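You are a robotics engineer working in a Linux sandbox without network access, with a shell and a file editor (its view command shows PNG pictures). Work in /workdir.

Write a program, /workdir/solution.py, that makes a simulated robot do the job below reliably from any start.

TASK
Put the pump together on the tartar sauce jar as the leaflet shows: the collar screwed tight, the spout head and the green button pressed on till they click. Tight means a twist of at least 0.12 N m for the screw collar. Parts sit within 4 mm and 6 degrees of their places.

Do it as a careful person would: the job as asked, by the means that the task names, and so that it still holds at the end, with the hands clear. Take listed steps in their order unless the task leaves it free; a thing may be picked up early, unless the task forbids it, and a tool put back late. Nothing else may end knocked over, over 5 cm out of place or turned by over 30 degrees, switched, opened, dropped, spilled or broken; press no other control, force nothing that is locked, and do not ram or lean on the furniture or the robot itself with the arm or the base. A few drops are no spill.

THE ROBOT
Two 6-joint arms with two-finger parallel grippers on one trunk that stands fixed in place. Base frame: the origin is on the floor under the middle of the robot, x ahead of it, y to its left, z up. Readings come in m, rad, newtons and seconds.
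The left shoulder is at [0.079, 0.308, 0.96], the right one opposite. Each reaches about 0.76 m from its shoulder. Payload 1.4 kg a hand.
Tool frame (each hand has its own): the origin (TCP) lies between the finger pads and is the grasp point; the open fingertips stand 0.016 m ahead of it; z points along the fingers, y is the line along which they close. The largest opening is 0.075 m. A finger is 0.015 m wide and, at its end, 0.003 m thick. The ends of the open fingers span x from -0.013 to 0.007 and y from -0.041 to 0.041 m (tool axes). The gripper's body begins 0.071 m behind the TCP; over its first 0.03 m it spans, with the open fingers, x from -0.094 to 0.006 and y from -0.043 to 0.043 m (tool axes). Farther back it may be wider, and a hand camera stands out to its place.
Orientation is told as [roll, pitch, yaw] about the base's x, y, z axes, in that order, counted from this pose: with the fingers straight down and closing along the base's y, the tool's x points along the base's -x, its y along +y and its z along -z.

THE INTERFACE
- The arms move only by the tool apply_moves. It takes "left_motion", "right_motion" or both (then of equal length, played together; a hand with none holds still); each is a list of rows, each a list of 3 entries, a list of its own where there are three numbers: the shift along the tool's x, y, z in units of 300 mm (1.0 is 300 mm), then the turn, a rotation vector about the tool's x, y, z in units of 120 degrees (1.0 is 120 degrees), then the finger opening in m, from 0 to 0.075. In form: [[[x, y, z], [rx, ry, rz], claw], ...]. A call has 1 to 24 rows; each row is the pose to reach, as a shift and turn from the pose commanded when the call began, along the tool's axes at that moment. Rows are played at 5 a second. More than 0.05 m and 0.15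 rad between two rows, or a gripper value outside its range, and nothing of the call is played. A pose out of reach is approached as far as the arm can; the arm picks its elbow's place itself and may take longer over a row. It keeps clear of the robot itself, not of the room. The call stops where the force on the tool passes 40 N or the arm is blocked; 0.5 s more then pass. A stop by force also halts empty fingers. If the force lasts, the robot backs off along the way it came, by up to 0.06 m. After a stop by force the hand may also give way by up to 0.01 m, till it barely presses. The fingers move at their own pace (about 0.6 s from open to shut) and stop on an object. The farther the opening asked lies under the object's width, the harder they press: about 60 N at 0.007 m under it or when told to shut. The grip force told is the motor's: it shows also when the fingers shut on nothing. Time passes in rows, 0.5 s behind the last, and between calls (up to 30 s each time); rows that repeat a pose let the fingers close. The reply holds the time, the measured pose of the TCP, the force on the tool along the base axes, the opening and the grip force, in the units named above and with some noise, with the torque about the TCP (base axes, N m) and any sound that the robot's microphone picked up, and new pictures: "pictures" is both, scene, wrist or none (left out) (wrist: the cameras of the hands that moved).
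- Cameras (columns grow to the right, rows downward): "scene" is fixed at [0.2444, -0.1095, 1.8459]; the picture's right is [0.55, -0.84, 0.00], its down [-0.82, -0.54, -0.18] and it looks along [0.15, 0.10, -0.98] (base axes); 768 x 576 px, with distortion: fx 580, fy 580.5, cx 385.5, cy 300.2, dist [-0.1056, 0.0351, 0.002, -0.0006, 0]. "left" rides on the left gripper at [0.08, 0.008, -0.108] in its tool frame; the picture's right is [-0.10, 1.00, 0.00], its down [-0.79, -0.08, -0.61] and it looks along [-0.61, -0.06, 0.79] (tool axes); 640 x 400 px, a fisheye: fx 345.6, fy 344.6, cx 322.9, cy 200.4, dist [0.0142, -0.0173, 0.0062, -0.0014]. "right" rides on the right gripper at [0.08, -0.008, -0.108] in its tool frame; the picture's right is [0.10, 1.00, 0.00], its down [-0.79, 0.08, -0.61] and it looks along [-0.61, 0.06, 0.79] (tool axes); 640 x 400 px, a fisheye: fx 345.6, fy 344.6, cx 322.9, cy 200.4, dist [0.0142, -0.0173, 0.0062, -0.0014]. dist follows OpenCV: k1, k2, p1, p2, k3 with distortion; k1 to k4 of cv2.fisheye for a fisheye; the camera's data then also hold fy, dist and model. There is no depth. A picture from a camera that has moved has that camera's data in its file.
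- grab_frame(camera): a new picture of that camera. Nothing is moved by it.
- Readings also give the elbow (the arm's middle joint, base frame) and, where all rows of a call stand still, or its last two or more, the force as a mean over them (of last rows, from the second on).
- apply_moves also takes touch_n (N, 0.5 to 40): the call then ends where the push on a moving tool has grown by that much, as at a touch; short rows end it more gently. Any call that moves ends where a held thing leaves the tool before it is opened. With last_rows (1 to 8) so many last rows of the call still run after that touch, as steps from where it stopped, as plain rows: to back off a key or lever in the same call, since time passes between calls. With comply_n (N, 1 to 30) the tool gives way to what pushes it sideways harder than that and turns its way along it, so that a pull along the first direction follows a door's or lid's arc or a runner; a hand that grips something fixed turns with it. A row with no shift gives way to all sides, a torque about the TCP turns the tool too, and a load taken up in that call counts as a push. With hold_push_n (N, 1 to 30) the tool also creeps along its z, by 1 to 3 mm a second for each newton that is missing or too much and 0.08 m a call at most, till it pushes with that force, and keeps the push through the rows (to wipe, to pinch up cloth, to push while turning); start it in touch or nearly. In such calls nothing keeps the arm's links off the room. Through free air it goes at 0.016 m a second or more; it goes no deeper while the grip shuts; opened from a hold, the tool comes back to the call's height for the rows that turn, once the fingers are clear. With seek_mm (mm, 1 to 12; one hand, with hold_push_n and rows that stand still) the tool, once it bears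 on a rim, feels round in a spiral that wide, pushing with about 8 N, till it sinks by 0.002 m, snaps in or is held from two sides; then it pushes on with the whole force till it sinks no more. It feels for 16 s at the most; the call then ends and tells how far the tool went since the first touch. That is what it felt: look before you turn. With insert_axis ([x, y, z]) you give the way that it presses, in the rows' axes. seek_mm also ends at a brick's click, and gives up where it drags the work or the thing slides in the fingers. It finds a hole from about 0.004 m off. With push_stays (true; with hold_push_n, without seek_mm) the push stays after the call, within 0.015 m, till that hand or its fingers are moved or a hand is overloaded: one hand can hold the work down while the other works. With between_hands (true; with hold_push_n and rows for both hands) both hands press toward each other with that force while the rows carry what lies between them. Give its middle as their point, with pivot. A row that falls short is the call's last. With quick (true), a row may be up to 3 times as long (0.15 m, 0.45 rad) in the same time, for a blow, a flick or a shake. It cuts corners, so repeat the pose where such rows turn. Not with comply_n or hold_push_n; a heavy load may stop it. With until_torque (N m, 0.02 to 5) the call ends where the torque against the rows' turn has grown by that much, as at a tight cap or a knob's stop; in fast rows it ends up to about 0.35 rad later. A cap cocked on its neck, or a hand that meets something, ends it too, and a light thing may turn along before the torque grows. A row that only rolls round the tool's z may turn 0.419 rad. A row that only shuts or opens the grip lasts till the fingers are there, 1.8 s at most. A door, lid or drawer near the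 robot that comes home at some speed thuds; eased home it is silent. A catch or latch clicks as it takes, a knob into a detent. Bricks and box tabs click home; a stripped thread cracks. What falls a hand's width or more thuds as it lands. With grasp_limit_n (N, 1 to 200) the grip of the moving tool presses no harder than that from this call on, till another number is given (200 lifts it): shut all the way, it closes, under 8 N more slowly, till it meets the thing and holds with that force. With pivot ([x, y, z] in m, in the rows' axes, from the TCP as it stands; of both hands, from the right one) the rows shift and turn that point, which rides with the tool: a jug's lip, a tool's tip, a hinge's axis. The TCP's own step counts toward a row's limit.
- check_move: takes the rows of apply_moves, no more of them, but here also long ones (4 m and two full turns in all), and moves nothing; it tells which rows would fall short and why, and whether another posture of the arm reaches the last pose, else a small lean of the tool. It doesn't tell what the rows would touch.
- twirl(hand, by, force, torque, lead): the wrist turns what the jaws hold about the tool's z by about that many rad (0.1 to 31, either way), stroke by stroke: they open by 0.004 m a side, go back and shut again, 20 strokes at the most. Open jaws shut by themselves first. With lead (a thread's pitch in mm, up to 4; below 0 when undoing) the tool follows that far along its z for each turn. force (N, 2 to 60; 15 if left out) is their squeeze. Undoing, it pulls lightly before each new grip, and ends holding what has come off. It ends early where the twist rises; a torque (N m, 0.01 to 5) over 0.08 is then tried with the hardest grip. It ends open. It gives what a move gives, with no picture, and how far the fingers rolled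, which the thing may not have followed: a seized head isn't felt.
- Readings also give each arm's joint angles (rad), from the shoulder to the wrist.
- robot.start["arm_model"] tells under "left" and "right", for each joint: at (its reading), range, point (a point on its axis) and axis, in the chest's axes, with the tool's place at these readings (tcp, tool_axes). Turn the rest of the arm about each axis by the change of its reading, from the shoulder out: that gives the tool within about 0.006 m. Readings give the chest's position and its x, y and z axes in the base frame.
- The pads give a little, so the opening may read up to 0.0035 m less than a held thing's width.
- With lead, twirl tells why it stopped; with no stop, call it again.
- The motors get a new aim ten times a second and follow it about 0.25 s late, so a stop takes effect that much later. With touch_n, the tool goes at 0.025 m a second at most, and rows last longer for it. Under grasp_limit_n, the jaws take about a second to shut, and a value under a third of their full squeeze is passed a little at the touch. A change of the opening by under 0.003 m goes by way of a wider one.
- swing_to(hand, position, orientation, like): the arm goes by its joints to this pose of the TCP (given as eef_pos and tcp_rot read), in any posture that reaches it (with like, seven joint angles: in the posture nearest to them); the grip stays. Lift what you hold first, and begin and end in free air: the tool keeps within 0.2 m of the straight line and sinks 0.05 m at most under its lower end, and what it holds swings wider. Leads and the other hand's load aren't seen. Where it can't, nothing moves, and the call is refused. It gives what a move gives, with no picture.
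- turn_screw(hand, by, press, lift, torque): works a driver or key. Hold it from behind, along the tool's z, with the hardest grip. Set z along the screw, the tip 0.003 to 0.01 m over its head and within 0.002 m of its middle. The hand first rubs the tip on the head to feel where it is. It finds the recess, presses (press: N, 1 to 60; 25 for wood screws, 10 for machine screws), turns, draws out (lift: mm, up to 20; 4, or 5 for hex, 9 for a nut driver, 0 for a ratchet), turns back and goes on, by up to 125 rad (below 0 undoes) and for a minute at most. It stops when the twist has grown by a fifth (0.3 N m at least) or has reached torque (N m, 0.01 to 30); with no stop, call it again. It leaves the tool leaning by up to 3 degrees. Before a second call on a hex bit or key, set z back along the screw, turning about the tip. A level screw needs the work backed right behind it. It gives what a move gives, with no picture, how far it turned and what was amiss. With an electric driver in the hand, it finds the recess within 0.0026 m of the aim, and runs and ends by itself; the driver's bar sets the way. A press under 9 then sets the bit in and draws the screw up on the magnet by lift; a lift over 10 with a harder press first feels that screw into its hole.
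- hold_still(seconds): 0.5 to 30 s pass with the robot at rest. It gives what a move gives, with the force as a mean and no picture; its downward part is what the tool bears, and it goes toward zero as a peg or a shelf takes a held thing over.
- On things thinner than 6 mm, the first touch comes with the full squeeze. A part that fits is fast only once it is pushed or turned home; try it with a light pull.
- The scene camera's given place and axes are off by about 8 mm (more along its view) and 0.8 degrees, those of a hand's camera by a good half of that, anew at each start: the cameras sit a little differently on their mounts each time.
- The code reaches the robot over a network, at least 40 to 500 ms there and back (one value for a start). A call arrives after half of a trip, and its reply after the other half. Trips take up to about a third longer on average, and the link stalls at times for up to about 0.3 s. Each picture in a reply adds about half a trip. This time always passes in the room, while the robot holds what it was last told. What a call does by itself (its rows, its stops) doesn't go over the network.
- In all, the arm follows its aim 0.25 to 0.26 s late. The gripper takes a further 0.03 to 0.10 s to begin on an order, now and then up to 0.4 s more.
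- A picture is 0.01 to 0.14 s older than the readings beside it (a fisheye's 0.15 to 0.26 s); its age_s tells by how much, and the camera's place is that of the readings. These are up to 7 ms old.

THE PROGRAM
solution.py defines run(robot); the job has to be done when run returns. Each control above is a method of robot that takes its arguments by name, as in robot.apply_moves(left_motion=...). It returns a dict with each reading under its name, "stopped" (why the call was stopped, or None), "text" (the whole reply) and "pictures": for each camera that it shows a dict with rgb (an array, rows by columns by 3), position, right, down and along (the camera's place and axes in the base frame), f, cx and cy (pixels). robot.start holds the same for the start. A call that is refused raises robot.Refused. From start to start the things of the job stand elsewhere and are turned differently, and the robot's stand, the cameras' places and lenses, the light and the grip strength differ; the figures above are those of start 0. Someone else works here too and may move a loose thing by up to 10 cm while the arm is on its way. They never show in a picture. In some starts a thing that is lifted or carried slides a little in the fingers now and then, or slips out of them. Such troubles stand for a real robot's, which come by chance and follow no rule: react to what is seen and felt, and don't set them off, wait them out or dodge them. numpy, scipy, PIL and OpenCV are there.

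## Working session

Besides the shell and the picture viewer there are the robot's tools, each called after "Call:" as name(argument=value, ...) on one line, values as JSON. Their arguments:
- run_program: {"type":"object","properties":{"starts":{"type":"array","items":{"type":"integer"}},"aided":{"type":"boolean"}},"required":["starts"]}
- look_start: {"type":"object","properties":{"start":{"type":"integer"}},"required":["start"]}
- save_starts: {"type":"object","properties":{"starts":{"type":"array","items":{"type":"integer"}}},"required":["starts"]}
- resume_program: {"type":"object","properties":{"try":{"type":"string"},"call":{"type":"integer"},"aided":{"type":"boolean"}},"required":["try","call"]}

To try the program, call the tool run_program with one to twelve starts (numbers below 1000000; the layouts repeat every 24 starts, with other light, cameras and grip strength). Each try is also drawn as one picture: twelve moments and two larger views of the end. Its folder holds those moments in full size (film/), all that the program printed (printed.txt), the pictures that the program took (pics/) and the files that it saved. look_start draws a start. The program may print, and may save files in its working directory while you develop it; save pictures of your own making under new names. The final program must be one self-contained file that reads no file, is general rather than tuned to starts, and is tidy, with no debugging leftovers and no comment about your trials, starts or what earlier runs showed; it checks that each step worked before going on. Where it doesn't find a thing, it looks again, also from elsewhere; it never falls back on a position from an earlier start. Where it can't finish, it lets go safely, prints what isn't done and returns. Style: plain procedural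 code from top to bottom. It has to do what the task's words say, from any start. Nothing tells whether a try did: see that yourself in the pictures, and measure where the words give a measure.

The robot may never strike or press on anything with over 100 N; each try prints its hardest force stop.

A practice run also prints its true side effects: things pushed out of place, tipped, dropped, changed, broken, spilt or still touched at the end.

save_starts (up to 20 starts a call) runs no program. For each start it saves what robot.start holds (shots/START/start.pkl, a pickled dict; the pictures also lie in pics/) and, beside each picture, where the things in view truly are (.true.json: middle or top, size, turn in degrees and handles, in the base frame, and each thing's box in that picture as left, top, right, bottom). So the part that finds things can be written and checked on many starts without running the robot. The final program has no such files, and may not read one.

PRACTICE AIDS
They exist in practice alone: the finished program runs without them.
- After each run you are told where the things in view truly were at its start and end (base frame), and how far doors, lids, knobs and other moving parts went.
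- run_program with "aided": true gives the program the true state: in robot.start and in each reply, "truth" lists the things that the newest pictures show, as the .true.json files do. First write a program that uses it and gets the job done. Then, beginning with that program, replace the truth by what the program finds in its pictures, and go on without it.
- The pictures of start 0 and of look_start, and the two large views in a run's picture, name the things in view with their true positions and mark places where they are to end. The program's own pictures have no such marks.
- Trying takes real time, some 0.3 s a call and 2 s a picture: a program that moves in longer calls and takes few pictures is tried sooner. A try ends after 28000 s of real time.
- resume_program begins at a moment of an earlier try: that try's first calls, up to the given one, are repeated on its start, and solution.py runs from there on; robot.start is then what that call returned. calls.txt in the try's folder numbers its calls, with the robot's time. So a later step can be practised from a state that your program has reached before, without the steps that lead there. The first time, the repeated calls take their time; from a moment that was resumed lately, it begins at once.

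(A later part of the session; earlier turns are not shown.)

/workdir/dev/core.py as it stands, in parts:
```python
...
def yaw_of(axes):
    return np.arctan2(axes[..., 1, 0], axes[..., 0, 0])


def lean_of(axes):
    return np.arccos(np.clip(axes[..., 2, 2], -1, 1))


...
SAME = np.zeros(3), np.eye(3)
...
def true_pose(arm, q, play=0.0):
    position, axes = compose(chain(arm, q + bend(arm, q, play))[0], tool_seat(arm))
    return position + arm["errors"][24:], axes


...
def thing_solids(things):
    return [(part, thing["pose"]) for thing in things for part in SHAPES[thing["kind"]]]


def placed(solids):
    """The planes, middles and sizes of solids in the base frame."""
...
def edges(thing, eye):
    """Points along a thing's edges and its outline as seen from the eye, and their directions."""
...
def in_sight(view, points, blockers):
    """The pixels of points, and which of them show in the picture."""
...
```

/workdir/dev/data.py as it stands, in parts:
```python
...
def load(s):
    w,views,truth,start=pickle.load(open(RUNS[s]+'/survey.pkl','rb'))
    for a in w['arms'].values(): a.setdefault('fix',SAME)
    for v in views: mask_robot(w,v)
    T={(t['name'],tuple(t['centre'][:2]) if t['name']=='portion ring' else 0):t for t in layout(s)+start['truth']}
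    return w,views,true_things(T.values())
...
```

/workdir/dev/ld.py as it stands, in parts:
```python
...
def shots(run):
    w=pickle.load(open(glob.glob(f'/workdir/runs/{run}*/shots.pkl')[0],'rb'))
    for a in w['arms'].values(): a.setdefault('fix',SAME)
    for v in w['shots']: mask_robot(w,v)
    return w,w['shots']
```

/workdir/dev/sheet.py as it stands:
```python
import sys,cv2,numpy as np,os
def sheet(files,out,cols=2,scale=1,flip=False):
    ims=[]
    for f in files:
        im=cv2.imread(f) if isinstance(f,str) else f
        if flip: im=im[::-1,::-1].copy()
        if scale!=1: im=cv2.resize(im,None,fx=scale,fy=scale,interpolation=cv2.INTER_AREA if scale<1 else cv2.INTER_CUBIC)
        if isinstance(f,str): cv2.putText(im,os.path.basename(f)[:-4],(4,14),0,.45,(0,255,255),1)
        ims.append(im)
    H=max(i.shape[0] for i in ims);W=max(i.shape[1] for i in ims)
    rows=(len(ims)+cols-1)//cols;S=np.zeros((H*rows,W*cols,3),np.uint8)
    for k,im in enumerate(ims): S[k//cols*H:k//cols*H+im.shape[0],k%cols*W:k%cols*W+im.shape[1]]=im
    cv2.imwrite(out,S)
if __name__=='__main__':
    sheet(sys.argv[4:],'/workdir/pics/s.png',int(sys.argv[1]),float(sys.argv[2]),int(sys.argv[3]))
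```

```bash
cd /workdir && for s in 48 49 50 51 52 53 54 55 56 57 58 59; do echo "== $s"; grep -E '^(SEAT|SETBACK|HEARD|STOPPED|SHORT|  WOBB)' runs/022_start$s/notes.txt | grep -v 'SEAT lid' | sed 's/  */ /g; s/\[ /[/g; s/ \]/]/g' | cut -c1-120; done
```

```text
== 48
SETBACK the lid doesn't go in
 WOBBLED 0.05 [5.62 1.83 -0.27 16.82 -14.41 -2.63] F [3. 0.5 2.6]
 WOBBLED 0.065 [9.09 0.71 -4.43 8.11 -22.15 -10.03] F [3.1 1.4 1.5]
 WOBBLED 0.08 [2.07 -0.15 -7.22 2.8 -0.48 -2.44] F [3. 0.8 1.]
SEAT barrel 0.2504 [0.34 0.79 1.84 9.13 -1.4 0.02] height 36.3418
SETBACK there is no way to take the ball to its place
SETBACK there is no way to take the ball to its place
SETBACK there is no way to take the ball to its place
== 49
SETBACK the jar isn't where it was
 WOBBLED 0.05 [0.51 -0.53 -9.39 5.38 8.84 -1.58] F [4.1 2.1 1.]
SEAT barrel 0.2902 [0.53 0.22 0.81 5.38 -5.03 0.] height 35.3077
HEARD 319.1 ['heard: thud']
SEAT plunger 0.3281 [0.63 -0.1 3.32 48.45 -26.4 0.63] height 128.3204
 WOBBLED 0.05 [0.48 2.54 -4.21 11.42 -0.54 3.2] F [3.5 3.7 1.4]
SEAT collar 0.6235 [0.28 -0.04 4.47 59.09 -29.73 0.5] height 156.4658
STOPPED stopped in row 13 (right hand): the torque grew by the amount asked; the commanded pose is now the measured one
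SEAT collar 0.6046 [-0.06 0.24 2.6 61.19 7.94 -0.24] height 145.1988
SHORT left hand out of reach, approached as far as the arm can: row 14 (row 14: the arm would meet the robot's body; sho
SETBACK the left arm had to keep clear of the robot
SHORT left hand out of reach, approached as far as the arm can: row 3 (row 3: the arm would meet the robot's body; short
SETBACK the left arm had to keep clear of the robot
SHORT left hand out of reach, approached as far as the arm can: row 3 (row 3: the arm would meet the robot's body; short
SETBACK the left arm had to keep clear of the robot
SHORT left hand out of reach, approached as far as the arm can: row 1 (row 1: the arm would meet the robot's body; short
== 50
 WOBBLED 0.05 [-0.07 0.6 -6.02 3.69 -0.41 -0.44] F [4.2 -1.9 1.7]
 WOBBLED 0.065 [-0.06 0.85 -4.17 -5.03 -2.88 0.83] F [3.8 -0.7 0.2]
SEAT barrel 0.3106 [0.6 -0.25 0.26 -2.31 5.55 -0.] height 34.7616
HEARD 264.0 ['heard: thud']
SEAT plunger 0.4793 [1.08 -0.84 0.92 16.03 5.63 -0.06] height 125.916
SEAT collar 0.59 [0.42 0.37 -0.13 -1.23 -1.06 -0.] height 151.8749
STOPPED stopped in row 10 (left hand): the torque grew by the amount asked; the commanded pose is now the measured one
SEAT collar 0.5585 [0.14 -0.1 0.27 5.5 -4.86 0.01] height 142.8743
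SEAT ring 0.5202 [-0.07 -0.6 1.16 -6.7 0.58 0.01] height 173.5472
SEAT ring 0.3872 [0.29 -0.58 0.82 7.7 7.68 0.02] height 184.9147
HEARD 835.1 ['heard: snap']
STOPPED stopped in row 3 (left hand): the arm was blocked; the commanded pose is now the measured one
SEAT spout 0.4841 [0.13 -2.14 -6.19 -9.65 8.93 -3.31] height 214.8092
SETBACK the spout doesn't sit right
SETBACK the jar isn't where it was
STOPPED stopped in row 2 (left hand): the arm was blocked; the commanded pose is now the measured one
SETBACK the left hand met something
STOPPED stopped in row 2 (left hand): the arm was blocked; the commanded pose is now the measured one
== 51
HEARD 122.3 ['heard: thud']
 WOBBLED 0.05 [2.77 -0.41 -0.14 -7.22 -13.86 1.5] F [3.9 -2.2 1.6]
 WOBBLED 0.065 [-1.48 1.07 -3.15 -4.96 -0.1 2.5] F [4.9 -1.7 1.]
SEAT barrel 0.289 [0.37 0.04 1.42 1.7 -3.7 -0.] height 35.918
SEAT plunger 0.4786 [-0.19 -0.38 1.6 11.84 -0.98 0.03] height 126.5974
SEAT collar 0.5826 [-0.14 -0.08 1.2 2.82 -1.25 0.] height 153.1989
STOPPED stopped in row 10 (left hand): the torque grew by the amount asked; the commanded pose is now the measured one
SEAT collar 0.5896 [1.14 0.6 0.88 -5.81 0.74 0.] height 143.4817
SEAT ring 0.5061 [1.86 0.02 1.19 -1.88 -2.93 -0.] height 174.263
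SETBACK the ring isn't where it was
STOPPED stopped in row 3 (right hand): the force on the tool passed its limit at 40 N (the readings are from after the s
SEAT ring 0.3596 [0.7 0.15 1.09 -4.85 8.3 -0.] height 185.1562
HEARD 1018.6 ['heard: snap']
STOPPED stopped in row 3 (right hand): the arm was blocked; the commanded pose is now the measured one
SEAT spout 0.2071 [-1. 0.17 -4.63 -35.37 -15.81 -32.5] height 216.3706
SETBACK the button isn't where it was
SETBACK the button isn't where it was
== 52
 WOBBLED 0.05 [1.04 0.99 -2.53 -6.06 -7.14 5.78] F [4.8 -1.5 1.6]
SEAT barrel 0.3506 [0.31 -0.57 0.05 -9.9 0.5 -0.] height 34.5493
HEARD 208.1 ['heard: thud']
HEARD 249.7 ['heard: thud']
SEAT plunger 0.135 [-0.34 1.62 -0.36 -23.57 -25.77 -0.25] height 124.6381
SETBACK the plunger isn't at its place
SETBACK the plunger can't be found
SETBACK the plunger can't be found
== 53
HEARD 129.6 ['heard: thud']
SETBACK the fingers missed the barrel
SETBACK the barrel isn't where it was
SETBACK the barrel isn't where it was
== 54
SETBACK the jar isn't where it was
SEAT barrel 0.2583 [0.87 0.04 0.94 -2.68 -1.08 0.] height 35.4423
STOPPED stopped in row 19 (right hand): the force on the tool passed its limit at 40 N (the readings are from after the 
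SETBACK the right arm was stopped: stopped in row 19 (right hand): the force on the tool passed its limit at 40 N (the r
 WOBBLED 0.05 [0.98 0.1 -0.08 7.18 -8.08 0.32] F [3.8 1.5 3.3]
 WOBBLED 0.065 [1.65 1.64 0.33 11.73 -9.7 -0.28] F [3.8 2.4 2.6]
 WOBBLED 0.08 [1.23 1.97 0.47 17.5 -14.04 -3.74] F [3.4 1.9 3.8]
 WOBBLED 0.095 [1.72 2.27 0.62 20.57 -10.56 1.29] F [2.4 1.8 4.]
SETBACK the spring doesn't slide down
 WOBBLED 0.05 [1.79 1.94 0.72 15.4 -11.6 -1.01] F [4.2 1.3 4.]
 WOBBLED 0.065 [2.18 2.79 0.75 16.58 -7.87 -3.22] F [3.1 1.8 3.1]
 WOBBLED 0.08 [2.52 2.89 0.58 15.05 -9.43 -1.04] F [2.9 1.2 3.]
 WOBBLED 0.095 [2.65 3.05 0.57 23.35 -16.38 -0.97] F [3.6 2.4 3.7]
SETBACK the spring doesn't slide down
== 55
 WOBBLED 0.05 [0.35 1.02 -4.4 -2.24 -1.89 0.16] F [3.5 -1.6 2.5]
 WOBBLED 0.065 [7.39 0.17 -5.11 -1.81 -17.51 6.59] F [3.4 -1.6 1.]
 WOBBLED 0.08 [2.05 -0.22 -6. -4.79 -3.35 2.8] F [2.7 -1.5 0.]
SEAT barrel 0.3463 [1.37 -0.07 0.41 -7.2 -2.38 0.01] height 34.9144
HEARD 330.3 ['heard: thud']
SEAT plunger 0.5045 [0.43 -0.74 2.4 -60.35 6. 0.8] height 127.3999
SEAT collar 0.6054 [-0.36 -1.7 1.51 -9.72 3.33 0.03] height 153.5123
STOPPED stopped in row 5 (left hand): the torque grew by the amount asked; the commanded pose is now the measured one
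SEAT collar 0.5528 [0.45 -0.62 1.53 6.73 -1.22 0.] height 144.1303
SEAT ring 0.4702 [1.12 -1.05 1.08 7.45 5.21 -0.02] height 175.1327
SEAT ring 0.3895 [0.59 -1.09 0.5 3.58 -3.27 -0.01] height 185.5076
HEARD 856.2 ['heard: snap']
SEAT spout 0.4388 [1.58 -0.39 -5.03 18.34 -0.25 -9.72] height 215.9702
SETBACK the button isn't where it was
HEARD 999.6 ['heard: snap']
STOPPED stopped in row 3 (left hand): the arm was blocked; the commanded pose is now the measured one
SEAT button 0.5501 [0.81 -1.36 -4.51 17.24 -0.23 0.07] height 246.4906
== 56
STOPPED stopped in row 4 (left hand): the arm was blocked; the commanded pose is now the measured one
SEAT barrel 0.286 [-0.56 -0.58 -0.03 -4.67 3.49 -0.01] height 34.4703
HEARD 440.5 ['heard: thud']
SEAT plunger 0.3988 [0.01 -0.3 1.05 5.11 -9.86 -0.01] height 126.0494
SEAT collar 0.6058 [1. 0.83 -0.18 3.55 6.13 0.] height 151.8245
STOPPED stopped in row 6 (right hand): the torque grew by the amount asked; the commanded pose is now the measured one
SEAT collar 0.5661 [1.65 0.41 -0.02 -11.25 -4.93 -0.03] height 142.5766
SEAT ring 0.4642 [1.82 0.13 1.38 -3.61 0.96 -0.] height 174.2595
SEAT ring 0.4028 [1.74 0.16 0.97 2.48 12.58 -0.04] height 185.1946
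HEARD 999.9 ['heard: snap']
STOPPED stopped in row 3 (right hand): the arm was blocked; the commanded pose is now the measured one
SEAT spout 0.3203 [1.95 0.21 -5.34 23.1 -5.76 -3.04] height 215.6591
HEARD 1096.2 ['heard: snap']
STOPPED stopped in row 3 (right hand): the arm was blocked; the commanded pose is now the measured one
SEAT button 0.516 [2.67 0.41 -5.02 -14.34 -16.27 0.07] height 245.9839
== 57
SETBACK the collar isn't where it was
SETBACK the jar is out of reach
SETBACK the jar is out of reach
== 58
 WOBBLED 0.05 [-0.46 0.98 -4.26 -10.8 -0.93 7.5] F [2.1 -1.1 1.4]
 WOBBLED 0.065 [-0.54 0.94 -4.27 -3.61 0.96 8.87] F [4.2 -2.2 1.8]
SEAT barrel 0.3227 [0.1 -0.85 0.55 -14.83 0.55 -0.02] height 35.0466
HEARD 258.2 ['heard: thud']
SEAT plunger 0.5089 [0.18 -0.18 -0.06 1.52 -0.37 0.] height 124.9422
SEAT collar 0.5921 [0.64 -0.57 0.45 -1.4 5.63 -0.01] height 152.4499
STOPPED stopped in row 6 (left hand): the torque grew by the amount asked; the commanded pose is now the measured one
SEAT collar 0.5456 [0.16 -0.64 0.93 -1.27 2.25 0.] height 143.5284
SEAT ring 0.473 [0.4 -0.89 1. -1.47 -9.86 -0.02] height 173.9075
SEAT ring 0.4499 [0.1 -0.19 0.92 3.81 9. 0.02] height 185.0413
HEARD 899.5 ['heard: snap']
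STOPPED stopped in row 3 (left hand): the arm was blocked; the commanded pose is now the measured one
SEAT spout 0.3968 [0.26 -0.32 -6.63 1.79 -1.54 -9.79] height 214.3691
SETBACK the spout doesn't sit right
STOPPED stopped in row 3 (left hand): the arm was blocked; the commanded pose is now the measured one
SEAT spout 0.3533 [0.75 -1.9 -4.61 10.98 -21.51 -38.68] height 216.3896
HEARD 1154.7 ['heard: snap']
STOPPED stopped in row 3 (left hand): the arm was blocked; the commanded pose is now the measured one
SEAT button 0.5288 [0.74 -3.11 -3.26 30.83 -0.46 0.17] height 247.7383
== 59
SHORT left hand out of reach, approached as far as the arm can: row 2 (row 2: the arm would meet the other arm; short by
SETBACK the left arm had to keep clear of the robot
SETBACK the jar isn't where it was
 WOBBLED 0.05 [1.93 -1.71 0.12 -10.8 -5.71 3.02] F [4.3 -1.9 2.8]
 WOBBLED 0.065 [2.91 -0.82 -1.4 -15.41 -1.37 0.68] F [4.7 -2.2 1.9]
SEAT barrel 0.3067 [-0.59 -0.95 0.92 -9.18 13.75 -0.06] height 35.4181
SEAT plunger 0.4616 [0.21 -0.52 0.63 6.53 4.47 0.01] height 125.6255
SEAT collar 0.5499 [-0.08 0.09 0.8 -14.45 8.17 0.07] height 152.8029
STOPPED stopped in row 7 (left hand): the torque grew by the amount asked; the commanded pose is now the measured one
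SEAT collar 0.5838 [0.27 -0.18 0.13 10.88 -1.94 0.01] height 142.7315
SEAT ring 0.4382 [1.38 0.31 1.03 2.52 11.08 0.02] height 173.6386
SEAT ring 0.3466 [-0.11 -0.01 1.39 -12.53 8.38 0.] height 184.3663
STOPPED stopped in row 8 (right hand): the held thing left the tool; the commanded pose is now the measured one
SETBACK the spout slipped out of the fingers
SETBACK the other hand's camera has no view of the work
STOPPED stopped in row 11 (right hand): the held thing left the tool; the commanded pose is now the measured one
SETBACK the spout slipped out of the fingers
```

```bash
cd /workdir && sed -i "s/| cut -c1-\${4:-230}/| grep -v '^ truth \\\\[(.jar' | cut -c1-\${4:-230}/" dev/n.sh; cat > dev/n.sh <<'E'
#!/bin/bash
# n.sh RUN from-pattern lines width [extra filter]
f=$(ls -d /workdir/runs/$1*)/notes.txt
grep -v nudge $f | grep -v '^  look' | grep -v '^grip ' | grep -v '^find' | grep -Ev "${5:-^xxxx}" | sed 's/  */ /g; s/\[ /[/g; s/ \]/]/g' | awk -v p="$2" -v n="${3:-40}" 'f||$0~p{f=1; if(c++<n)print}' | cut -c1-${4:-230}
E
dev/n.sh 022_start53 'setting_the_lid' 30 200; cat runs/022_start53/texts.txt | sed -n 36,52p | cut -c1-160
```

```text
CHECKPOINT setting_the_lid_in call 37 t 115.4 cpu 69.783
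FETCH barrel 0.5646 left shift inf
travel left 0 spare 0.01 ends [35. 35.] rows 12
sight barrel left score 0.3913 89 moved [-0.33 -0.53 0.02 0.42 -0.79 0.] view [0.08 0.64 2.19 -1.42 1.57 -1.6] [('pump board', 0.44, 148)]
 truth [('barrel', [0.347, 0.409, 0.807], [0.74, 0.874], 0, -162.0)]
 settled 1 [1.74 0.66 0.52 6.61 9.6 -3.21]
reached barrel [-1.81 -0.62 0.46 -6.61 -9.6 3.21] F [-0.3 -0.2 0.8]
HEARD 129.6 ['heard: thud']
gripped barrel 0.0 [-2.1 -2.2 -1.8 -9.36 -0.96 -0.8] F [-0.2 1.1 0.4]
SETBACK the fingers missed the barrel
watch left -0.6 0.9 0.26 -1.8696
travel left 0 spare 0.01 ends [35. 35.] rows 15
watch left 1.2 0.9 0.26 -1.8586
travel left 0 spare 0.01 ends [35. 35.] rows 18
travel left 0 spare 0.01 ends [35. 35.] rows 10
travel right 0 spare 0.01 ends [35. 35.] rows 23
FETCH barrel 0.5709 left shift inf
travel left 0 spare 0.0056 ends [35. 35.] rows 20
sight barrel left score 0.0328 91 moved [-0.7 -0.02 -0. 0.06 -0.18 -0.] view [0.31 0.1 0.51 2.99 -0.36 -0.89] [('pump board', 0.37, 45), ('spout board', 0.43, 57), ('lid', 0.32, 32), ('ring', 0.32, 40
 truth [('barrel', [0.145, 0.511, 0.018], [-0.014, 0.051], 87, 109.0)]
SETBACK the barrel isn't where it was
watch left -1.0 0.9 0.26 -1.2433
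travel left 1 spare 0.002 ends [35. 14.38] rows 15
watch left 0.2 0.9 0.26 -1.8641
travel left 1 spare 0.002 ends [11.75 24.24] rows 16
travel left 2 spare 0.01 ends [24.98 35.] rows 23
watch right 0.0 0.9 0.26 -1.643
travel right 0 spare 0.009 ends [35. 34.68] rows 26
watch right 1.6 0.9 0.26 -1.8812
travel right 0 spare 0.0084 ends [35. 33.39] rows 16
36 apply_moves 114.5 {} [11] left joints allow a turn about the tool's z of: [3.491, -0.698]
37 apply_moves 115.4 {'pictures': 'wrist'} [1, 1] left joints allow a turn about the tool's z of: [3.491, -0.698] | right joints allow a turn about the tool's z
38 apply_moves 121.2 {} [13] left joints allow a turn about the tool's z of: [2.618, -1.571]
39 apply_moves 122.1 {'pictures': 'wrist'} [1] left joints allow a turn about the tool's z of: [2.618, -1.571]
40 apply_moves 124.9 {} [7] left joints allow a turn about the tool's z of: [2.793, -1.571]
41 apply_moves 126.0 {} [2] left joints allow a turn about the tool's z of: [2.793, -1.571]
42 apply_moves 129.6 {'grasp_limit_n': 30} [2] left joints allow a turn about the tool's z of: [2.793, -1.571] | heard: thud
43 apply_moves 131.1 {} [2] left joints allow a turn about the tool's z of: [2.793, -1.571]
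44 apply_moves 132.4 {} [2] left joints allow a turn about the tool's z of: [2.793, -1.571]
45 apply_moves 134.8 {} [8] left joints allow a turn about the tool's z of: [2.793, -1.571]
46 apply_moves 135.9 {} [2] right joints allow a turn about the tool's z of: [3.665, -0.524]
47 apply_moves 138.3 {} [8] right joints allow a turn about the tool's z of: [3.665, -0.524]
48 apply_moves 142.6 {} [16] left joints allow a turn about the tool's z of: [1.047, -3.316]
49 apply_moves 143.4 {'pictures': 'wrist'} [1] left joints allow a turn about the tool's z of: [1.047, -3.316]
50 apply_moves 148.9 {} [19] left joints allow a turn about the tool's z of: [3.316, -0.873]
51 apply_moves 149.8 {'pictures': 'wrist'} [1] left joints allow a turn about the tool's z of: [3.316, -0.873]
52 apply_moves 153.2 {} [11] left joints allow a turn about the tool's z of: [1.571, -2.793]
```

View /workdir/runs/022_start53/film.png

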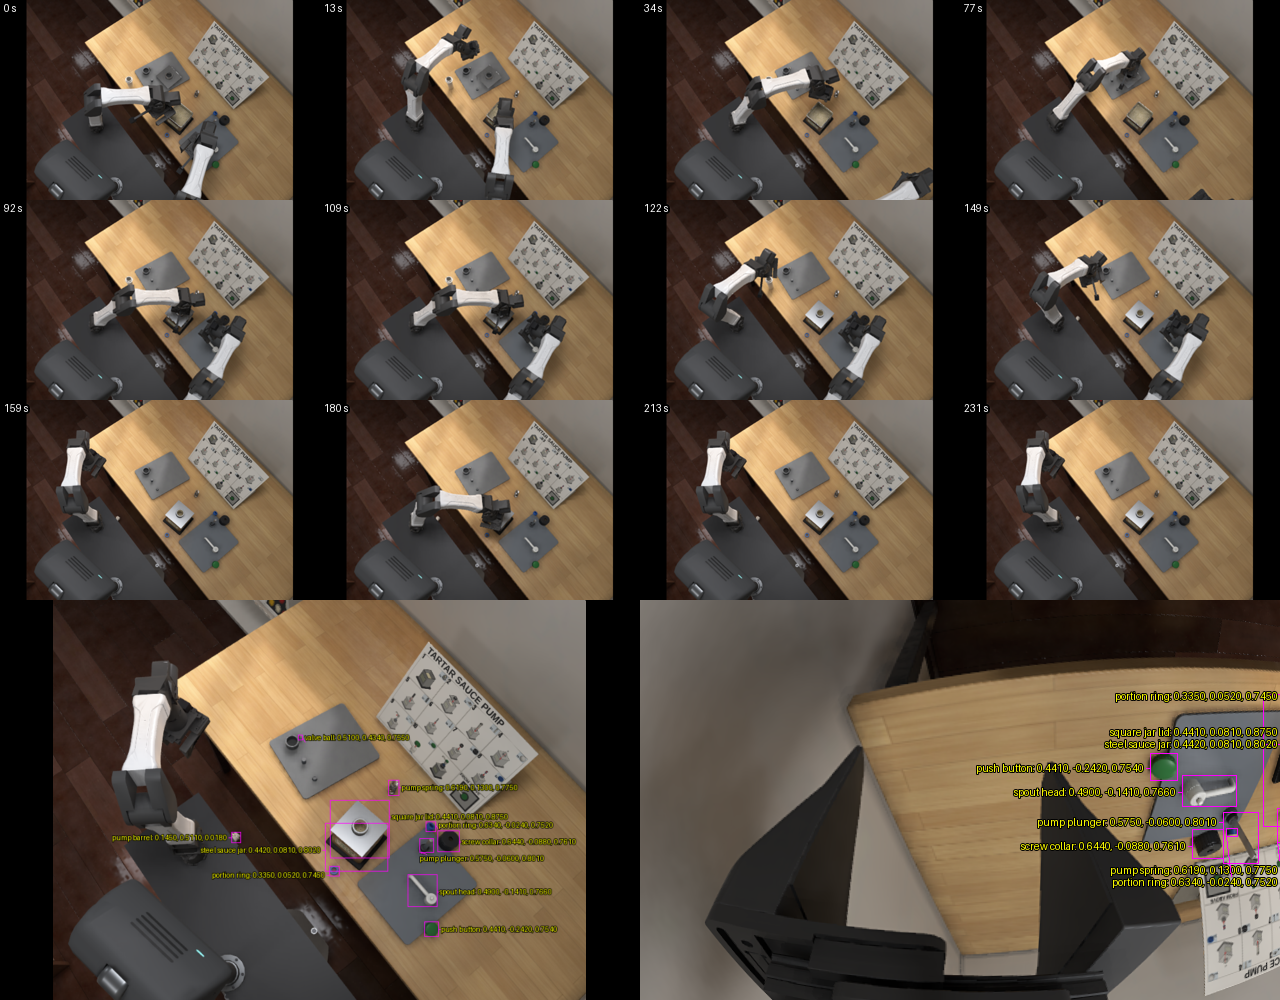

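```bash
cd /workdir && cat dev/vw.py dev/ld.py; grep -E '^(grip barrel|gripped barrel|reached barrel|sight barrel)' runs/022_start*/notes.txt | sed 's/  */ /g; s/\[ /[/g; s/ \]/]/g; s/runs.022_start//; s/.notes.txt//' | cut -c1-150 | grep -v sight
```

```text
import sys
from ld import *
from sheet import sheet
run=sys.argv[1]; idx=[int(i) for i in sys.argv[2].split(',')]; kind=sys.argv[3]; h=float(sys.argv[4]); half=int(sys.argv[5]) if len(sys.argv)>5 else 90
draw=len(sys.argv)>6
w,vs=shots(run)
ims=[]
for i in idx:
    v=vs[i]; ts=[t for t in v.get('fitted',w['things']) if t['kind']==kind]
    t=ts[-1]
    p=project(v,spot(t['pose'],h)); 
    S=4
    im=cv2.resize(v['rgb'][...,::-1],None,fx=S,fy=S,interpolation=cv2.INTER_CUBIC)
    if draw:
        for th in v.get('fitted',[]):
            if th['kind'] in sys.argv[6].split(','):
                pts,_=edges(th,v['pose'][0]); px,sh=in_sight(v,pts,placed(thing_solids(v['fitted'])+v['solids']))
                for q in px[sh]: cv2.circle(im,tuple(np.round((q+.5)*S-.5).astype(int)),2,(0,0,255),-1)
    im=cv2.copyMakeBorder(im,half*S,half*S,half*S,half*S,cv2.BORDER_CONSTANT)
    x,y=np.clip(np.round(p*S).astype(int),0,[640*S-1,400*S-1])
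    ims.append(im[y:y+2*half*S,x:x+2*half*S].copy())
sheet(ims,'/workdir/pics/s.png',min(len(ims),3),540/(2*half*4),1)
from data import *
def shots(run):
    w=pickle.load(open(glob.glob(f'/workdir/runs/{run}*/shots.pkl')[0],'rb'))
    for a in w['arms'].values(): a.setdefault('fix',SAME)
    for v in w['shots']: mask_robot(w,v)
    return w,w['shots']
48:grip barrel [inf 4.11] [165. -30.]
48:reached barrel [-1.25 -0.5 -0.57 -10.1 -6.19 3.32] F [-2.1 -1.4 0.3]
48:gripped barrel 0.0306 [-1.09 -0.8 -0.88 -10. -6.31 3.32] F [-0.4 -0.1 2.2]
48:grip barrel [1.05 0.39] [315. 23.]
48:reached barrel [0.22 -0.14 1.17 12.16 4.24 -6.45] F [-0.2 -0.6 0.5]
48:gripped barrel 0.0303 [-0.85 0.46 0.58 11.14 8.79 -5.19] F [-0.6 -0.6 1.9]
49:grip barrel [0.85 0.67] [225. 30.]
49:reached barrel [-0.76 0.63 -0.2 4.08 -9.04 2.46] F [-2. -0.5 0.5]
49:gripped barrel 0.03 [0.42 0.87 -1.1 5.54 -13.39 4.] F [0. -0.7 2.]
50:grip barrel [0.59 inf] [75. 30.]
50:reached barrel [-0.59 0.4 2.89 -10.63 -9.51 -0.97] F [-0.2 -0.2 2.2]
50:gripped barrel 0.0295 [-0.45 -0.16 2.59 -10.6 -9.57 -3.27] F [-0.7 -1. 3.3]
51:grip barrel [0.52 inf] [135. 30.]
51:reached barrel [-0.65 -0.94 1.36 -9.6 -7.11 1.73] F [0.6 0. 1.2]
51:gripped barrel 0.0301 [-0.67 -0.47 1.06 -7.79 -5.91 -1.43] F [-0.6 0.5 1.6]
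52:grip barrel [0.31 inf] [15. 23.]
52:reached barrel [0.61 -0.14 0.85 -2.94 -8.57 1.87] F [-0.5 -0.1 -0.4]
52:gripped barrel 0.03 [0.46 -0.58 0.57 -2.05 -7. 0.01] F [-1.1 -0.1 2.4]
53:grip barrel [0.56 inf] [90. 30.]
53:reached barrel [-1.81 -0.62 0.46 -6.61 -9.6 3.21] F [-0.3 -0.2 0.8]
53:gripped barrel 0.0 [-2.1 -2.2 -1.8 -9.36 -0.96 -0.8] F [-0.2 1.1 0.4]
53:grip barrel [0.57 1.22] [270. 30.]
53:grip barrel [0.56 1.22] [210. 30.]
54:grip barrel [0.21 0.07] [0. 8.]
54:reached barrel [-1.03 0.92 2.66 7.92 -10.36 -15.33] F [0.5 0.7 1.5]
54:gripped barrel 0.0303 [-1.4 0.35 1.4 7.65 -8.66 -17.71] F [-2.2 -0.7 2.2]
54:grip barrel [1.22 0.4] [105. 23.]
54:reached barrel [0.19 -1.11 0.89 -1.15 -11.16 11.47] F [1.5 2.1 -0.9]
54:gripped barrel 0.03 [0.32 -0.47 1. 0.47 -14.58 12.36] F [3.3 2.3 -0.2]
55:grip barrel [0.54 1.56] [285. 30.]
55:reached barrel [0.86 0.27 -0.35 -6.05 -0.01 -3.03] F [0.2 0.5 0.8]
55:gripped barrel 0.0301 [0.93 0.53 -0.53 -4.22 -1.84 -0.12] F [0.4 -0.9 1.9]
56:grip barrel [0.81 3.42] [345. 36.]
56:reached barrel [-0.65 -0.59 -0.61 1.54 -6.08 0.32] F [-1.3 0.8 0.3]
56:gripped barrel 0.0303 [-0.05 -2.06 -0.91 -7.03 -7.69 -2.45] F [-0.2 0.9 1.4]
58:grip barrel [0.42 inf] [75. 23.]
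58:reached barrel [0.49 0.48 0.42 0.94 -12.69 -1.54] F [-0.2 0.3 0.7]
58:gripped barrel 0.0297 [-0.01 0.98 0.31 0.96 -12.67 1.03] F [-0.2 0.2 2.3]
59:grip barrel [0.59 1.19] [210. 30.]
59:reached barrel [0.41 1.03 1.28 -12.48 -5.07 4.96] F [-0.8 0.1 1.4]
59:gripped barrel 0.0305 [0.49 0.6 -0.24 -15.82 -4.07 5.26] F [0.8 0. 2.9]
```

```bash
cd /workdir && grep -n -B2 -A8 '^sight barrel' runs/022_start53/notes.txt | sed 's/  */ /g' | cut -c1-170 | head -14; cd dev && timeout 100 python3 - <<'E'
from ld import *
w,vs=shots('022_start53')
for i,v in enumerate(vs):
    if 121<v['t']<123:
        b=[t for t in v['fitted'] if t['kind']=='barrel'][0]
        print(i,b['pose'][0],v['pose'][0])
        im=cv2.resize(v['rgb'][...,::-1],None,fx=2,fy=2,interpolation=cv2.INTER_CUBIC)
        pts,_=edges(b,v['pose'][0]); px,sh=in_sight(v,pts,placed(thing_solids(v['fitted'])+v['solids']))
        for q in px[sh]: cv2.circle(im,tuple(np.round((q+.5)*2-.5).astype(int)),1,(0,0,255),-1)
        cv2.imwrite('/workdir/pics/s.png',im[150:800,300:1100])
E
```

```text
70-travel left 0 spare 0.01 ends [35. 35.] rows 12
71- look left 9 ties 0 [0. 0. 0. 0. 0. 0.] t 122.1
72:sight barrel left score 0.3913 89 moved [-0.33 -0.53 0.02 0.42 -0.79 0. ] view [ 0.08 0.64 2.19 -1.42 1.57 -1.6 ] [('pump board', 0.44, 148)]
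73- truth [('barrel', [0.347, 0.409, 0.807], [0.74, 0.874], 0, -162.0)]
74- nudge [ 0.59 -1.71 -4.93 -4.69 14.59 -8.26] ask [ 0. 17.76 0. -7. -10.73 -6. ] got [ 0.37 8.5 12.28 -12.91 -13.02 -2.98]
75- settled 1 [ 1.74 0.66 0.52 6.61 9.6 -3.21]
76-reached barrel [-1.81 -0.62 0.46 -6.61 -9.6 3.21] F [-0.3 -0.2 0.8]
77-HEARD 129.6 ['heard: thud']
78-gripped barrel 0.0 [-2.1 -2.2 -1.8 -9.36 -0.96 -0.8 ] F [-0.2 1.1 0.4]
79-SETBACK the fingers missed the barrel
80-watch left -0.6 0.9 0.26 -1.8696
--
91-travel left 0 spare 0.0056 ends [35. 35.] rows 20
92- look left 12 ties 37 [ 0.73 -0.2 0.68 3.06 0.63 2.59] t 170.5
9 [0.36 0.4  0.74] [0.25 0.32 0.99]
```

View /workdir/pics/s.png

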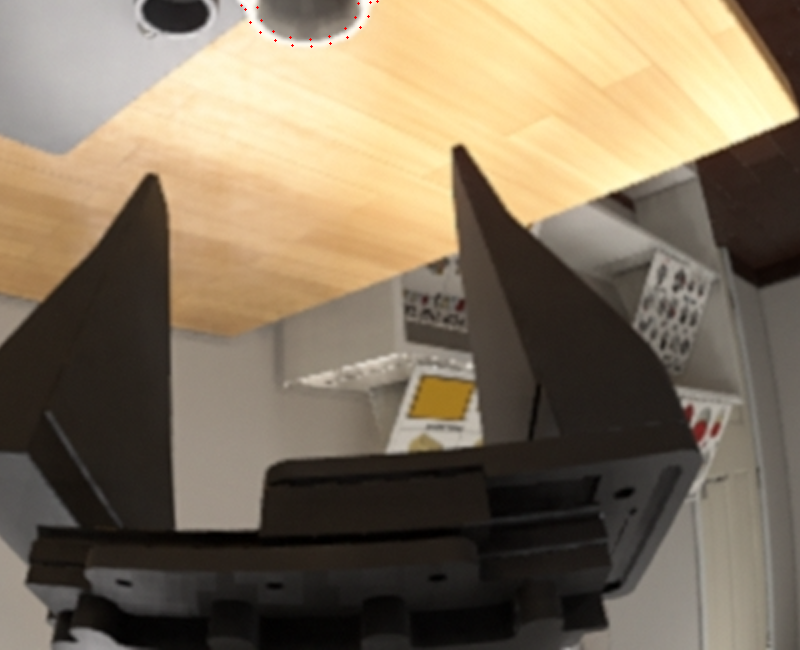

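```bash
cd /workdir/dev && timeout 100 python3 - <<'E'
from ld import *
np.set_printoptions(precision=1)
w,vs=shots('022_start53')
v=vs[9]
for t in v['fitted']: print(t['kind'],t['pose'][0]*1e3,round(float(t.get('score',0)),2), np.degrees([lean_of(t['pose'][1]),yaw_of(t['pose'][1])]))
print(v['pose'][0]*1e3, v['pose'][1][:,2], v['q']*1e3)
b=[t for t in v['fitted'] if t['kind']=='barrel'][0]
im=cv2.resize(v['rgb'][...,::-1],None,fx=2,fy=2,interpolation=cv2.INTER_CUBIC)
for b in v['fitted']:
    pts,_=edges(b,v['pose'][0]); px,sh=in_sight(v,pts,placed(thing_solids(v['fitted'])+v['solids']))
    for q in px[sh]: cv2.circle(im,tuple(np.round((q+.5)*2-.5).astype(int)),1,(0,0,255),-1)
cv2.imwrite('/workdir/pics/s.png',im[:500])
E
```

```text
leaflet [740.5 114.  740. ] 0.0 [ 0.  -2.9]
pump board [555.6 344.3 740. ] 0.42 [ 0.2 -9.3]
spout board [ 489.  -138.7  739.9] 0.33 [ 0.1 -1.7]
jar [442.9  68.8 741.3] 0.49 [0.3 8.5]
lid [442.1  69.7 860.1] 0.54 [0.3 7.9]
ring [335.2  44.2 740.5] 0.57 [ 0.  63.6]
ring [628.3 -41.8 747. ] 0.48 [37.1 -1.4]
button [ 431.8 -251.   746.5] 0.58 [ 19.7 -89.6]
spout [ 483.  -192.3  749.3] 0.53 [  1.1 -91.8]
spring [621.2 112.3 740.3] 0.53 [ 0.  18.1]
barrel [359.2 400.9 740.9] 0.39 [  0.1 -45.8]
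plunger [571.4 -76.2 747.7] 0.45 [  0.  -22.9]
collar [ 635.8 -106.4  744.9] 0.65 [13.3 -1.6]
ball [523.6 420.4 748.1] 0.38 [0. 0.]
[252.  321.  992.7] [ 0.7  0.6 -0.4] [-287.   -92.1 2146.8  646.9 1810.3  497.9]
```

View /workdir/pics/s.png

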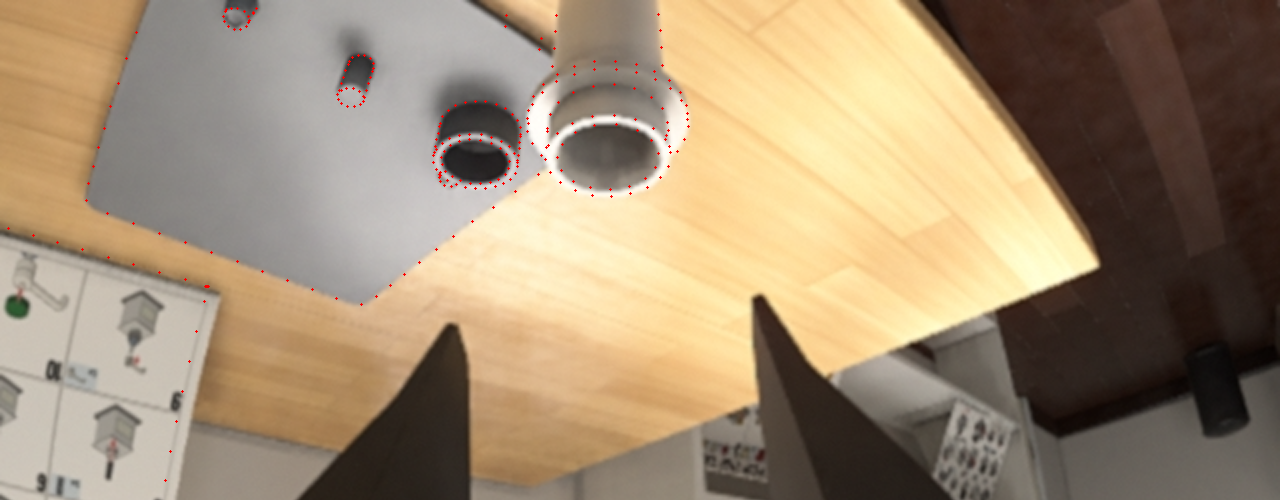

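```bash
cd /workdir && dev/n.sh 022_start51 'finding_all' 22 170 'settled|^  drag'; echo ...; dev/n.sh 022_start51 'SEAT ring' 52 170 "settled|truth ..'jar|^measure"
```

```text
CHECKPOINT finding_all_parts call 12 t 37.2 cpu 61.3733
jar goal [0.44 0.05 0.74] from [0.62 0.04 0.74] 2.9773 0.4505 0.515
CLEAR ring 0.1951 [0.41 0.11 0.74] [0.35 0.19 0.74]
travel left 0 spare 0.01 ends [35. 35.] rows 10
sight ring left score 0.5702 41 moved [0.21 -0.12 -0.01 0.05 -0.05 0.] view [-0.03 0.02 0.36 0.12 -0.29 0.03] []
 truth [('ring', [0.412, 0.111, 0.745], [0.74, 0.751], 0, -172.0), ('ring', [0.707, -0.154, 0.745], [0.74, 0.751], 0, -5.0)]
reached ring [0.94 -0.5 0.33 -6.6 -5.8 -5.04] F [0.7 0. 6.4]
gripped ring 0.0244 [-0.23 1.26 0.19 -0.21 -1.93 -10.27] F [0.1 0.3 4.8]
travel left 0 spare 0.01 ends [35. 35.] rows 4
sight ring left score 0.3936 41 moved [1.06 0.51 -2.17 14.4 -31.98 -0.06] view [-0.04 -0. 0.09 0.07 0.02 0.02] []
 truth [('ring', [0.356, 0.192, 0.785], [0.779, 0.791], 0, -160.0), ('ring', [0.707, -0.154, 0.745], [0.74, 0.751], 0, -5.0)]
set down ring [0.95 0.96 -1.9 1.25 -4.09 -0.33] [-0.2 -0.6 4.3]
CLEAR button 0.3446 [0.42 0.02 0.74] [0.33 -0.07 0.74]
travel right 0 spare 0.01 ends [35. 35.] rows 20
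sight button right score 0.5266 39 moved [0.18 -0.35 0. 0.01 0.38 -0.] view [0.08 0.12 0.78 0.21 0.63 -0.9] [('pump board', 0.3, 55), ('spout board', 0.3, 47), ('jar', 0.
 truth [('button', [0.433, 0.029, 0.748], [0.74, 0.756], 0, -136.0)]
reached button [-0.87 -0.34 0.11 -3.65 -12.68 2.34] F [-4. -2. 2.8]
gripped button 0.037 [-0.51 -0.06 0.01 -5.77 -10.55 2.06] F [-4.9 -2.8 3.5]
travel right 0 spare 0.0056 ends [27.78 35.] rows 6
sight button right score 0.4783 39 moved [-1.89 0.63 1.57 8.82 18.21 -0.3] view [0.33 -0.08 0.41 -1.31 -0.25 -0.39] [('spout board', 0.34, 41), ('jar', 0.31, 37), ('spout
 truth [('button', [0.336, -0.069, 0.783], [0.774, 0.791], 1, -133.0)]
set down button [0.85 0.07 0.77 4.06 -5.09 1.39] [-0.8 -1.1 6.6]
...
SEAT ring 0.5061 [1.86 0.02 1.19 -1.88 -2.93 -0.] height 174.263
CHECKPOINT setting_the_ring_in call 324 t 786.3 cpu 126.8479
FETCH ring 3.843 right shift inf
travel right 0 spare 0.01 ends [35. 35.] rows 21
sight ring right score 0.0033 41 moved [-0.01 0.01 -0. -0. -0. 0.] view [-1.23 0.2 -2.8 -1.59 6.12 1.09] [('spout board', 0.03, 36)]
 truth [('ring', [0.443, 0.045, 0.92], [0.914, 0.925], 0, -168.0), ('ring', [0.707, -0.154, 0.745], [0.74, 0.751], 0, -5.0)]
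SETBACK the ring isn't where it was
travel left 0 spare 0.01 ends [35. 35.] rows 21
watch right -0.2 0.7 0.36 0.0556
travel right 0 spare 0.01 ends [16.56 35.] rows 8
watch right 0.6 0.7 0.36 -0.2166
travel right 0 spare 0.01 ends [35. 35.] rows 9
travel right 0 spare 0.01 ends [35. 35.] rows 17
FETCH ring 3.2756 right shift inf
travel right 0 spare 0.01 ends [35. 35.] rows 25
sight ring right score 0.5634 41 moved [0.15 0.21 -0.03 -0.05 0.24 0.] view [-3.33 0.41 1.34 0.63 -0.19 -3.07] [('spout board', 0.44, 28)]
 truth [('ring', [0.443, 0.045, 0.92], [0.914, 0.925], 0, -168.0), ('ring', [0.707, -0.154, 0.745], [0.74, 0.751], 0, -5.0)]
STOPPED stopped in row 3 (right hand): the force on the tool passed its limit at 40 N (the readings are from after the stop); the commanded pose is now the measured one
reached ring [4.98 0.56 0.59 11.08 -35.03 20.41] F [4.1 2.1 2.8]
gripped ring 0.0243 [6.73 1.69 8.5 7.36 -45.45 19.28] F [-4.3 -0.8 1.]
CHECKPOINT ring_taken call 349 t 847.7 cpu 133.2495
travel right 5 spare 0.002 ends [5.48 22.9] rows 19
watch left -1.2 0.35 0.34 3.5289
travel left 0 spare 0.01 ends [35. 35.] rows 17
line up ring 0 [-2.7 -0.01 -1.01 18.69 -43.69 0.12] height 6.5423
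line up ring 1 [-0.81 -0.29 -0.25 7.16 -44.32 0.17] height 5.7886
line up ring 2 [-1.17 -0.3 -0.39 22.17 -41.64 0.08] height 5.9275
line up ring 3 [-1.47 0.45 -1.25 37.81 -39.02 -0.1] height 6.7964
line up ring 4 [-0.46 -0.88 -0.58 1.55 -46.38 0.2] height 6.1262
line up ring 5 [0.1 0.12 -0.87 10.37 -54.72 0.32] height 6.4167
line up ring 6 [0.31 0.13 -1.02 11.39 -62.45 0.47] height 6.5689
dipped ring [-0.13 -0.72 -32.78 -58.66 108.77 -5.68] F [-3.7 -4.2 -1.6]
 lowered ring 12.6033 [0.21 -2.01 -3.28 -2.6 3.23 -2.27] F [3.1 3.1 1.3] [8.02 -32.2 14.71 -25.6 21.77 -14.29]
touched ring [-0.57 0.54 -14.9 -21.35 15.39 1.55] F [-1.7 -2.2 0.6]
SEAT ring 0.3596 [0.7 0.15 1.09 -4.85 8.3 -0.] height 185.1562
CHECKPOINT setting_the_ring_in call 392 t 921.2 cpu 148.6036
travel right 3 spare 0.0065 ends [11.01 35.] rows 29
FETCH spout 3.5621 right shift inf
travel right 0 spare 0.0086 ends [35. 33.57] rows 18
sight spout right score 0.4566 89 moved [0.12 -0.1 0.04 0.55 0.96 -3.98] view [0.87 -0.39 0.7 2.3 -3.45 -0.58] [('spout board', 0.49, 29)]
 truth [('spout', [0.54, -0.191, 0.766], [0.744, 0.789], 3, -90.0)]
reached spout [-1.19 -0.92 -1. -6.83 4.3 16.13] F [2.4 1.5 -2.]
gripped spout 0.0292 [0.15 0.22 1.37 -0.68 0.58 18.44] F [2.2 1.7 0.]
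CHECKPOINT spout_taken call 405 t 952.2 cpu 149.9923
travel right 4 spare 0.0003 ends [35. 22.66] rows 39
watch left -0.2 0.2 0.28 3.2793
travel left 0 spare 0.0003 ends [35. 35.] rows 15
line up spout 0 [2.11 1.98 -5.1 37.07 4.64 -2.26] height 10.6393
line up spout 1 [-3.77 -2.57 -0.62 22.19 12.59 6.1] height 6.1652
line up spout 2 [0.44 -1.09 -0.46 22.29 6.03 -13.65] height 5.9996
line up spout 3 [0.83 -0.05 0.04 23.24 2.86 0.01] height 5.0882
dipped spout [-0.59 1.63 -5.32 -21.24 5.58 3.65] F [-5. -1.7 0.2]
```

```bash
cd /workdir/dev && cat > lg.py <<'E'
import sys
from data import *
np.set_printoptions(precision=0,suppress=True,linewidth=200)
w=pickle.load(open(glob.glob(f'/workdir/runs/{sys.argv[1]}*/shots.pkl')[0],'rb'))
name,t0,t1=sys.argv[2],float(sys.argv[3]),float(sys.argv[4]);a=w['arms'][name];a['fix']=SAME
for n,t,q,aim,F,T,gap in w['log']:
    if n==name and t0<=t<=t1:
        p,R=true_pose(a,q)
        print(t,'p',p*1e3,'tilt',round(np.degrees(np.arccos(-R[2,2]))),'q',q*1e3,'lag',(aim-q)*1e3,'F',F,'gap',round(gap*1e3,1))
E
timeout 100 python3 lg.py 022_start51 right 833 852 | sed 's/  */ /g; s/\.\([] ]\)/\1/g';  timeout 100 python3 lg.py 022_start51 right 893 915 | sed 's/  */ /g; s/\.\([] ]\)/\1/g'; timeout 20 python3 -c "
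from data import *
w=pickle.load(open(glob.glob('/workdir/runs/022_start51*/shots.pkl')[0],'rb'));print(w['arms']['right']['range'].T)"
```

```text
835.1 p [ 682 -168 754] tilt 41 q [ 271 1356 635 435 1859 353] lag [ 11 88 -148 8 11 -1] F [-7 -2 4] gap 49.7
836.3 p [ 698 -156 755] tilt 44 q [ 274 1387 602 357 1824 345] lag [ 8 57 -114 -11 -12 -10] F [-7 -2 3] gap 49.7
837.6 p [ 705 -156 789] tilt 46 q [ 274 1347 565 402 1830 339] lag [ 8 -16 -77 13 20 -4] F [-0 -0 -1] gap 49.7
839.0 p [ 690 -161 761] tilt 42 q [ 274 1371 592 426 1838 345] lag [ 8 51 -104 27 17 19] F [0 1 1] gap 49.7
840.2 p [ 697 -159 765] tilt 44 q [ 274 1378 577 403 1841 352] lag [ 8 45 -89 -8 17 17] F [-6 -2 2] gap 49.7
841.5 p [ 696 -160 755] tilt 44 q [ 274 1392 585 387 1844 350] lag [ 8 53 -97 8 14 19] F [4 2 3] gap 49.7
843.7 p [ 698 -161 763] tilt 44 q [ 273 1382 580 392 1848 348] lag [ 0 11 5 -5 -4 2] F [-4 -1 1] gap 24.3
845.5 p [ 701 -160 791] tilt 45 q [ 274 1354 529 461 1848 348] lag [ 0 -24 12 -14 -4 2] F [-4 -1 -1] gap 24.3
847.7 p [ 672 -167 776] tilt 37 q [ 274 1403 420 682 1848 348] lag [ -1 -89 -6 -97 -4 2] F [-22 -5 -2] gap 24.3
893.6 p [ 430 41 1009] tilt 43 q [ 851 503 1174 797 2006 602] lag [ 6 -31 19 -33 24 9] F [ 1 2 -1] gap 24.3
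894.8 p [ 430 40 1010] tilt 43 q [ 852 502 1176 796 2006 593] lag [ 6 -30 18 -31 24 -17] F [ 1 1 -1] gap 24.3
896.0 p [ 429 40 1010] tilt 43 q [ 852 503 1173 800 2006 585] lag [ 5 -31 21 -36 24 -19] F [ 1 1 -1] gap 24.3
897.2 p [ 430 41 1011] tilt 43 q [ 854 505 1169 799 2013 601] lag [ 4 -33 25 -35 22 5] F [2 2 1] gap 24.3
898.3 p [ 430 41 1009] tilt 43 q [ 853 504 1177 789 2006 573] lag [ 4 -32 17 -24 -7 -19] F [3 4 2] gap 24.3
899.3 p [ 430 41 1009] tilt 43 q [ 853 504 1177 788 2004 571] lag [ 5 -32 17 -24 -5 -17] F [4 3 1] gap 24.3
902.1 p [ 429 42 1008] tilt 43 q [ 853 503 1178 788 1992 546] lag [ 5 -31 15 -23 -1 -17] F [2 2 0] gap 24.3
903.3 p [ 430 41 1009] tilt 43 q [ 853 503 1178 788 2001 553] lag [ 4 -31 15 -24 25 10] F [2 2 0] gap 24.3
904.5 p [ 431 40 1009] tilt 43 q [ 853 501 1181 785 2009 561] lag [ 4 -29 13 -21 22 10] F [2 2 1] gap 24.3
905.4 p [ 431 40 1009] tilt 43 q [ 853 501 1181 786 2009 562] lag [ 4 -29 13 -22 21 9] F [2 2 0] gap 24.3
908.4 p [ 431 40 1009] tilt 43 q [ 853 502 1179 787 2010 562] lag [ 4 -30 15 -23 21 9] F [ 3 2 -0] gap 24.3
912.5 p [433 42 969] tilt 40 q [ 852 582 1185 782 2008 565] lag [ 6 8 8 -18 23 6] F [-4 -4 -2] gap 24.3
914.9 p [427 39 959] tilt 46 q [ 872 457 1471 504 2055 555] lag [ 8 -32 15 -26 22 -14] F [3 3 1] gap 24.3
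[[-2.58 -1.54  0.03 -1.54  0.03 -2.06]
 [ 3.02  2.06  3.05  1.54  3.11  2.06]]
```

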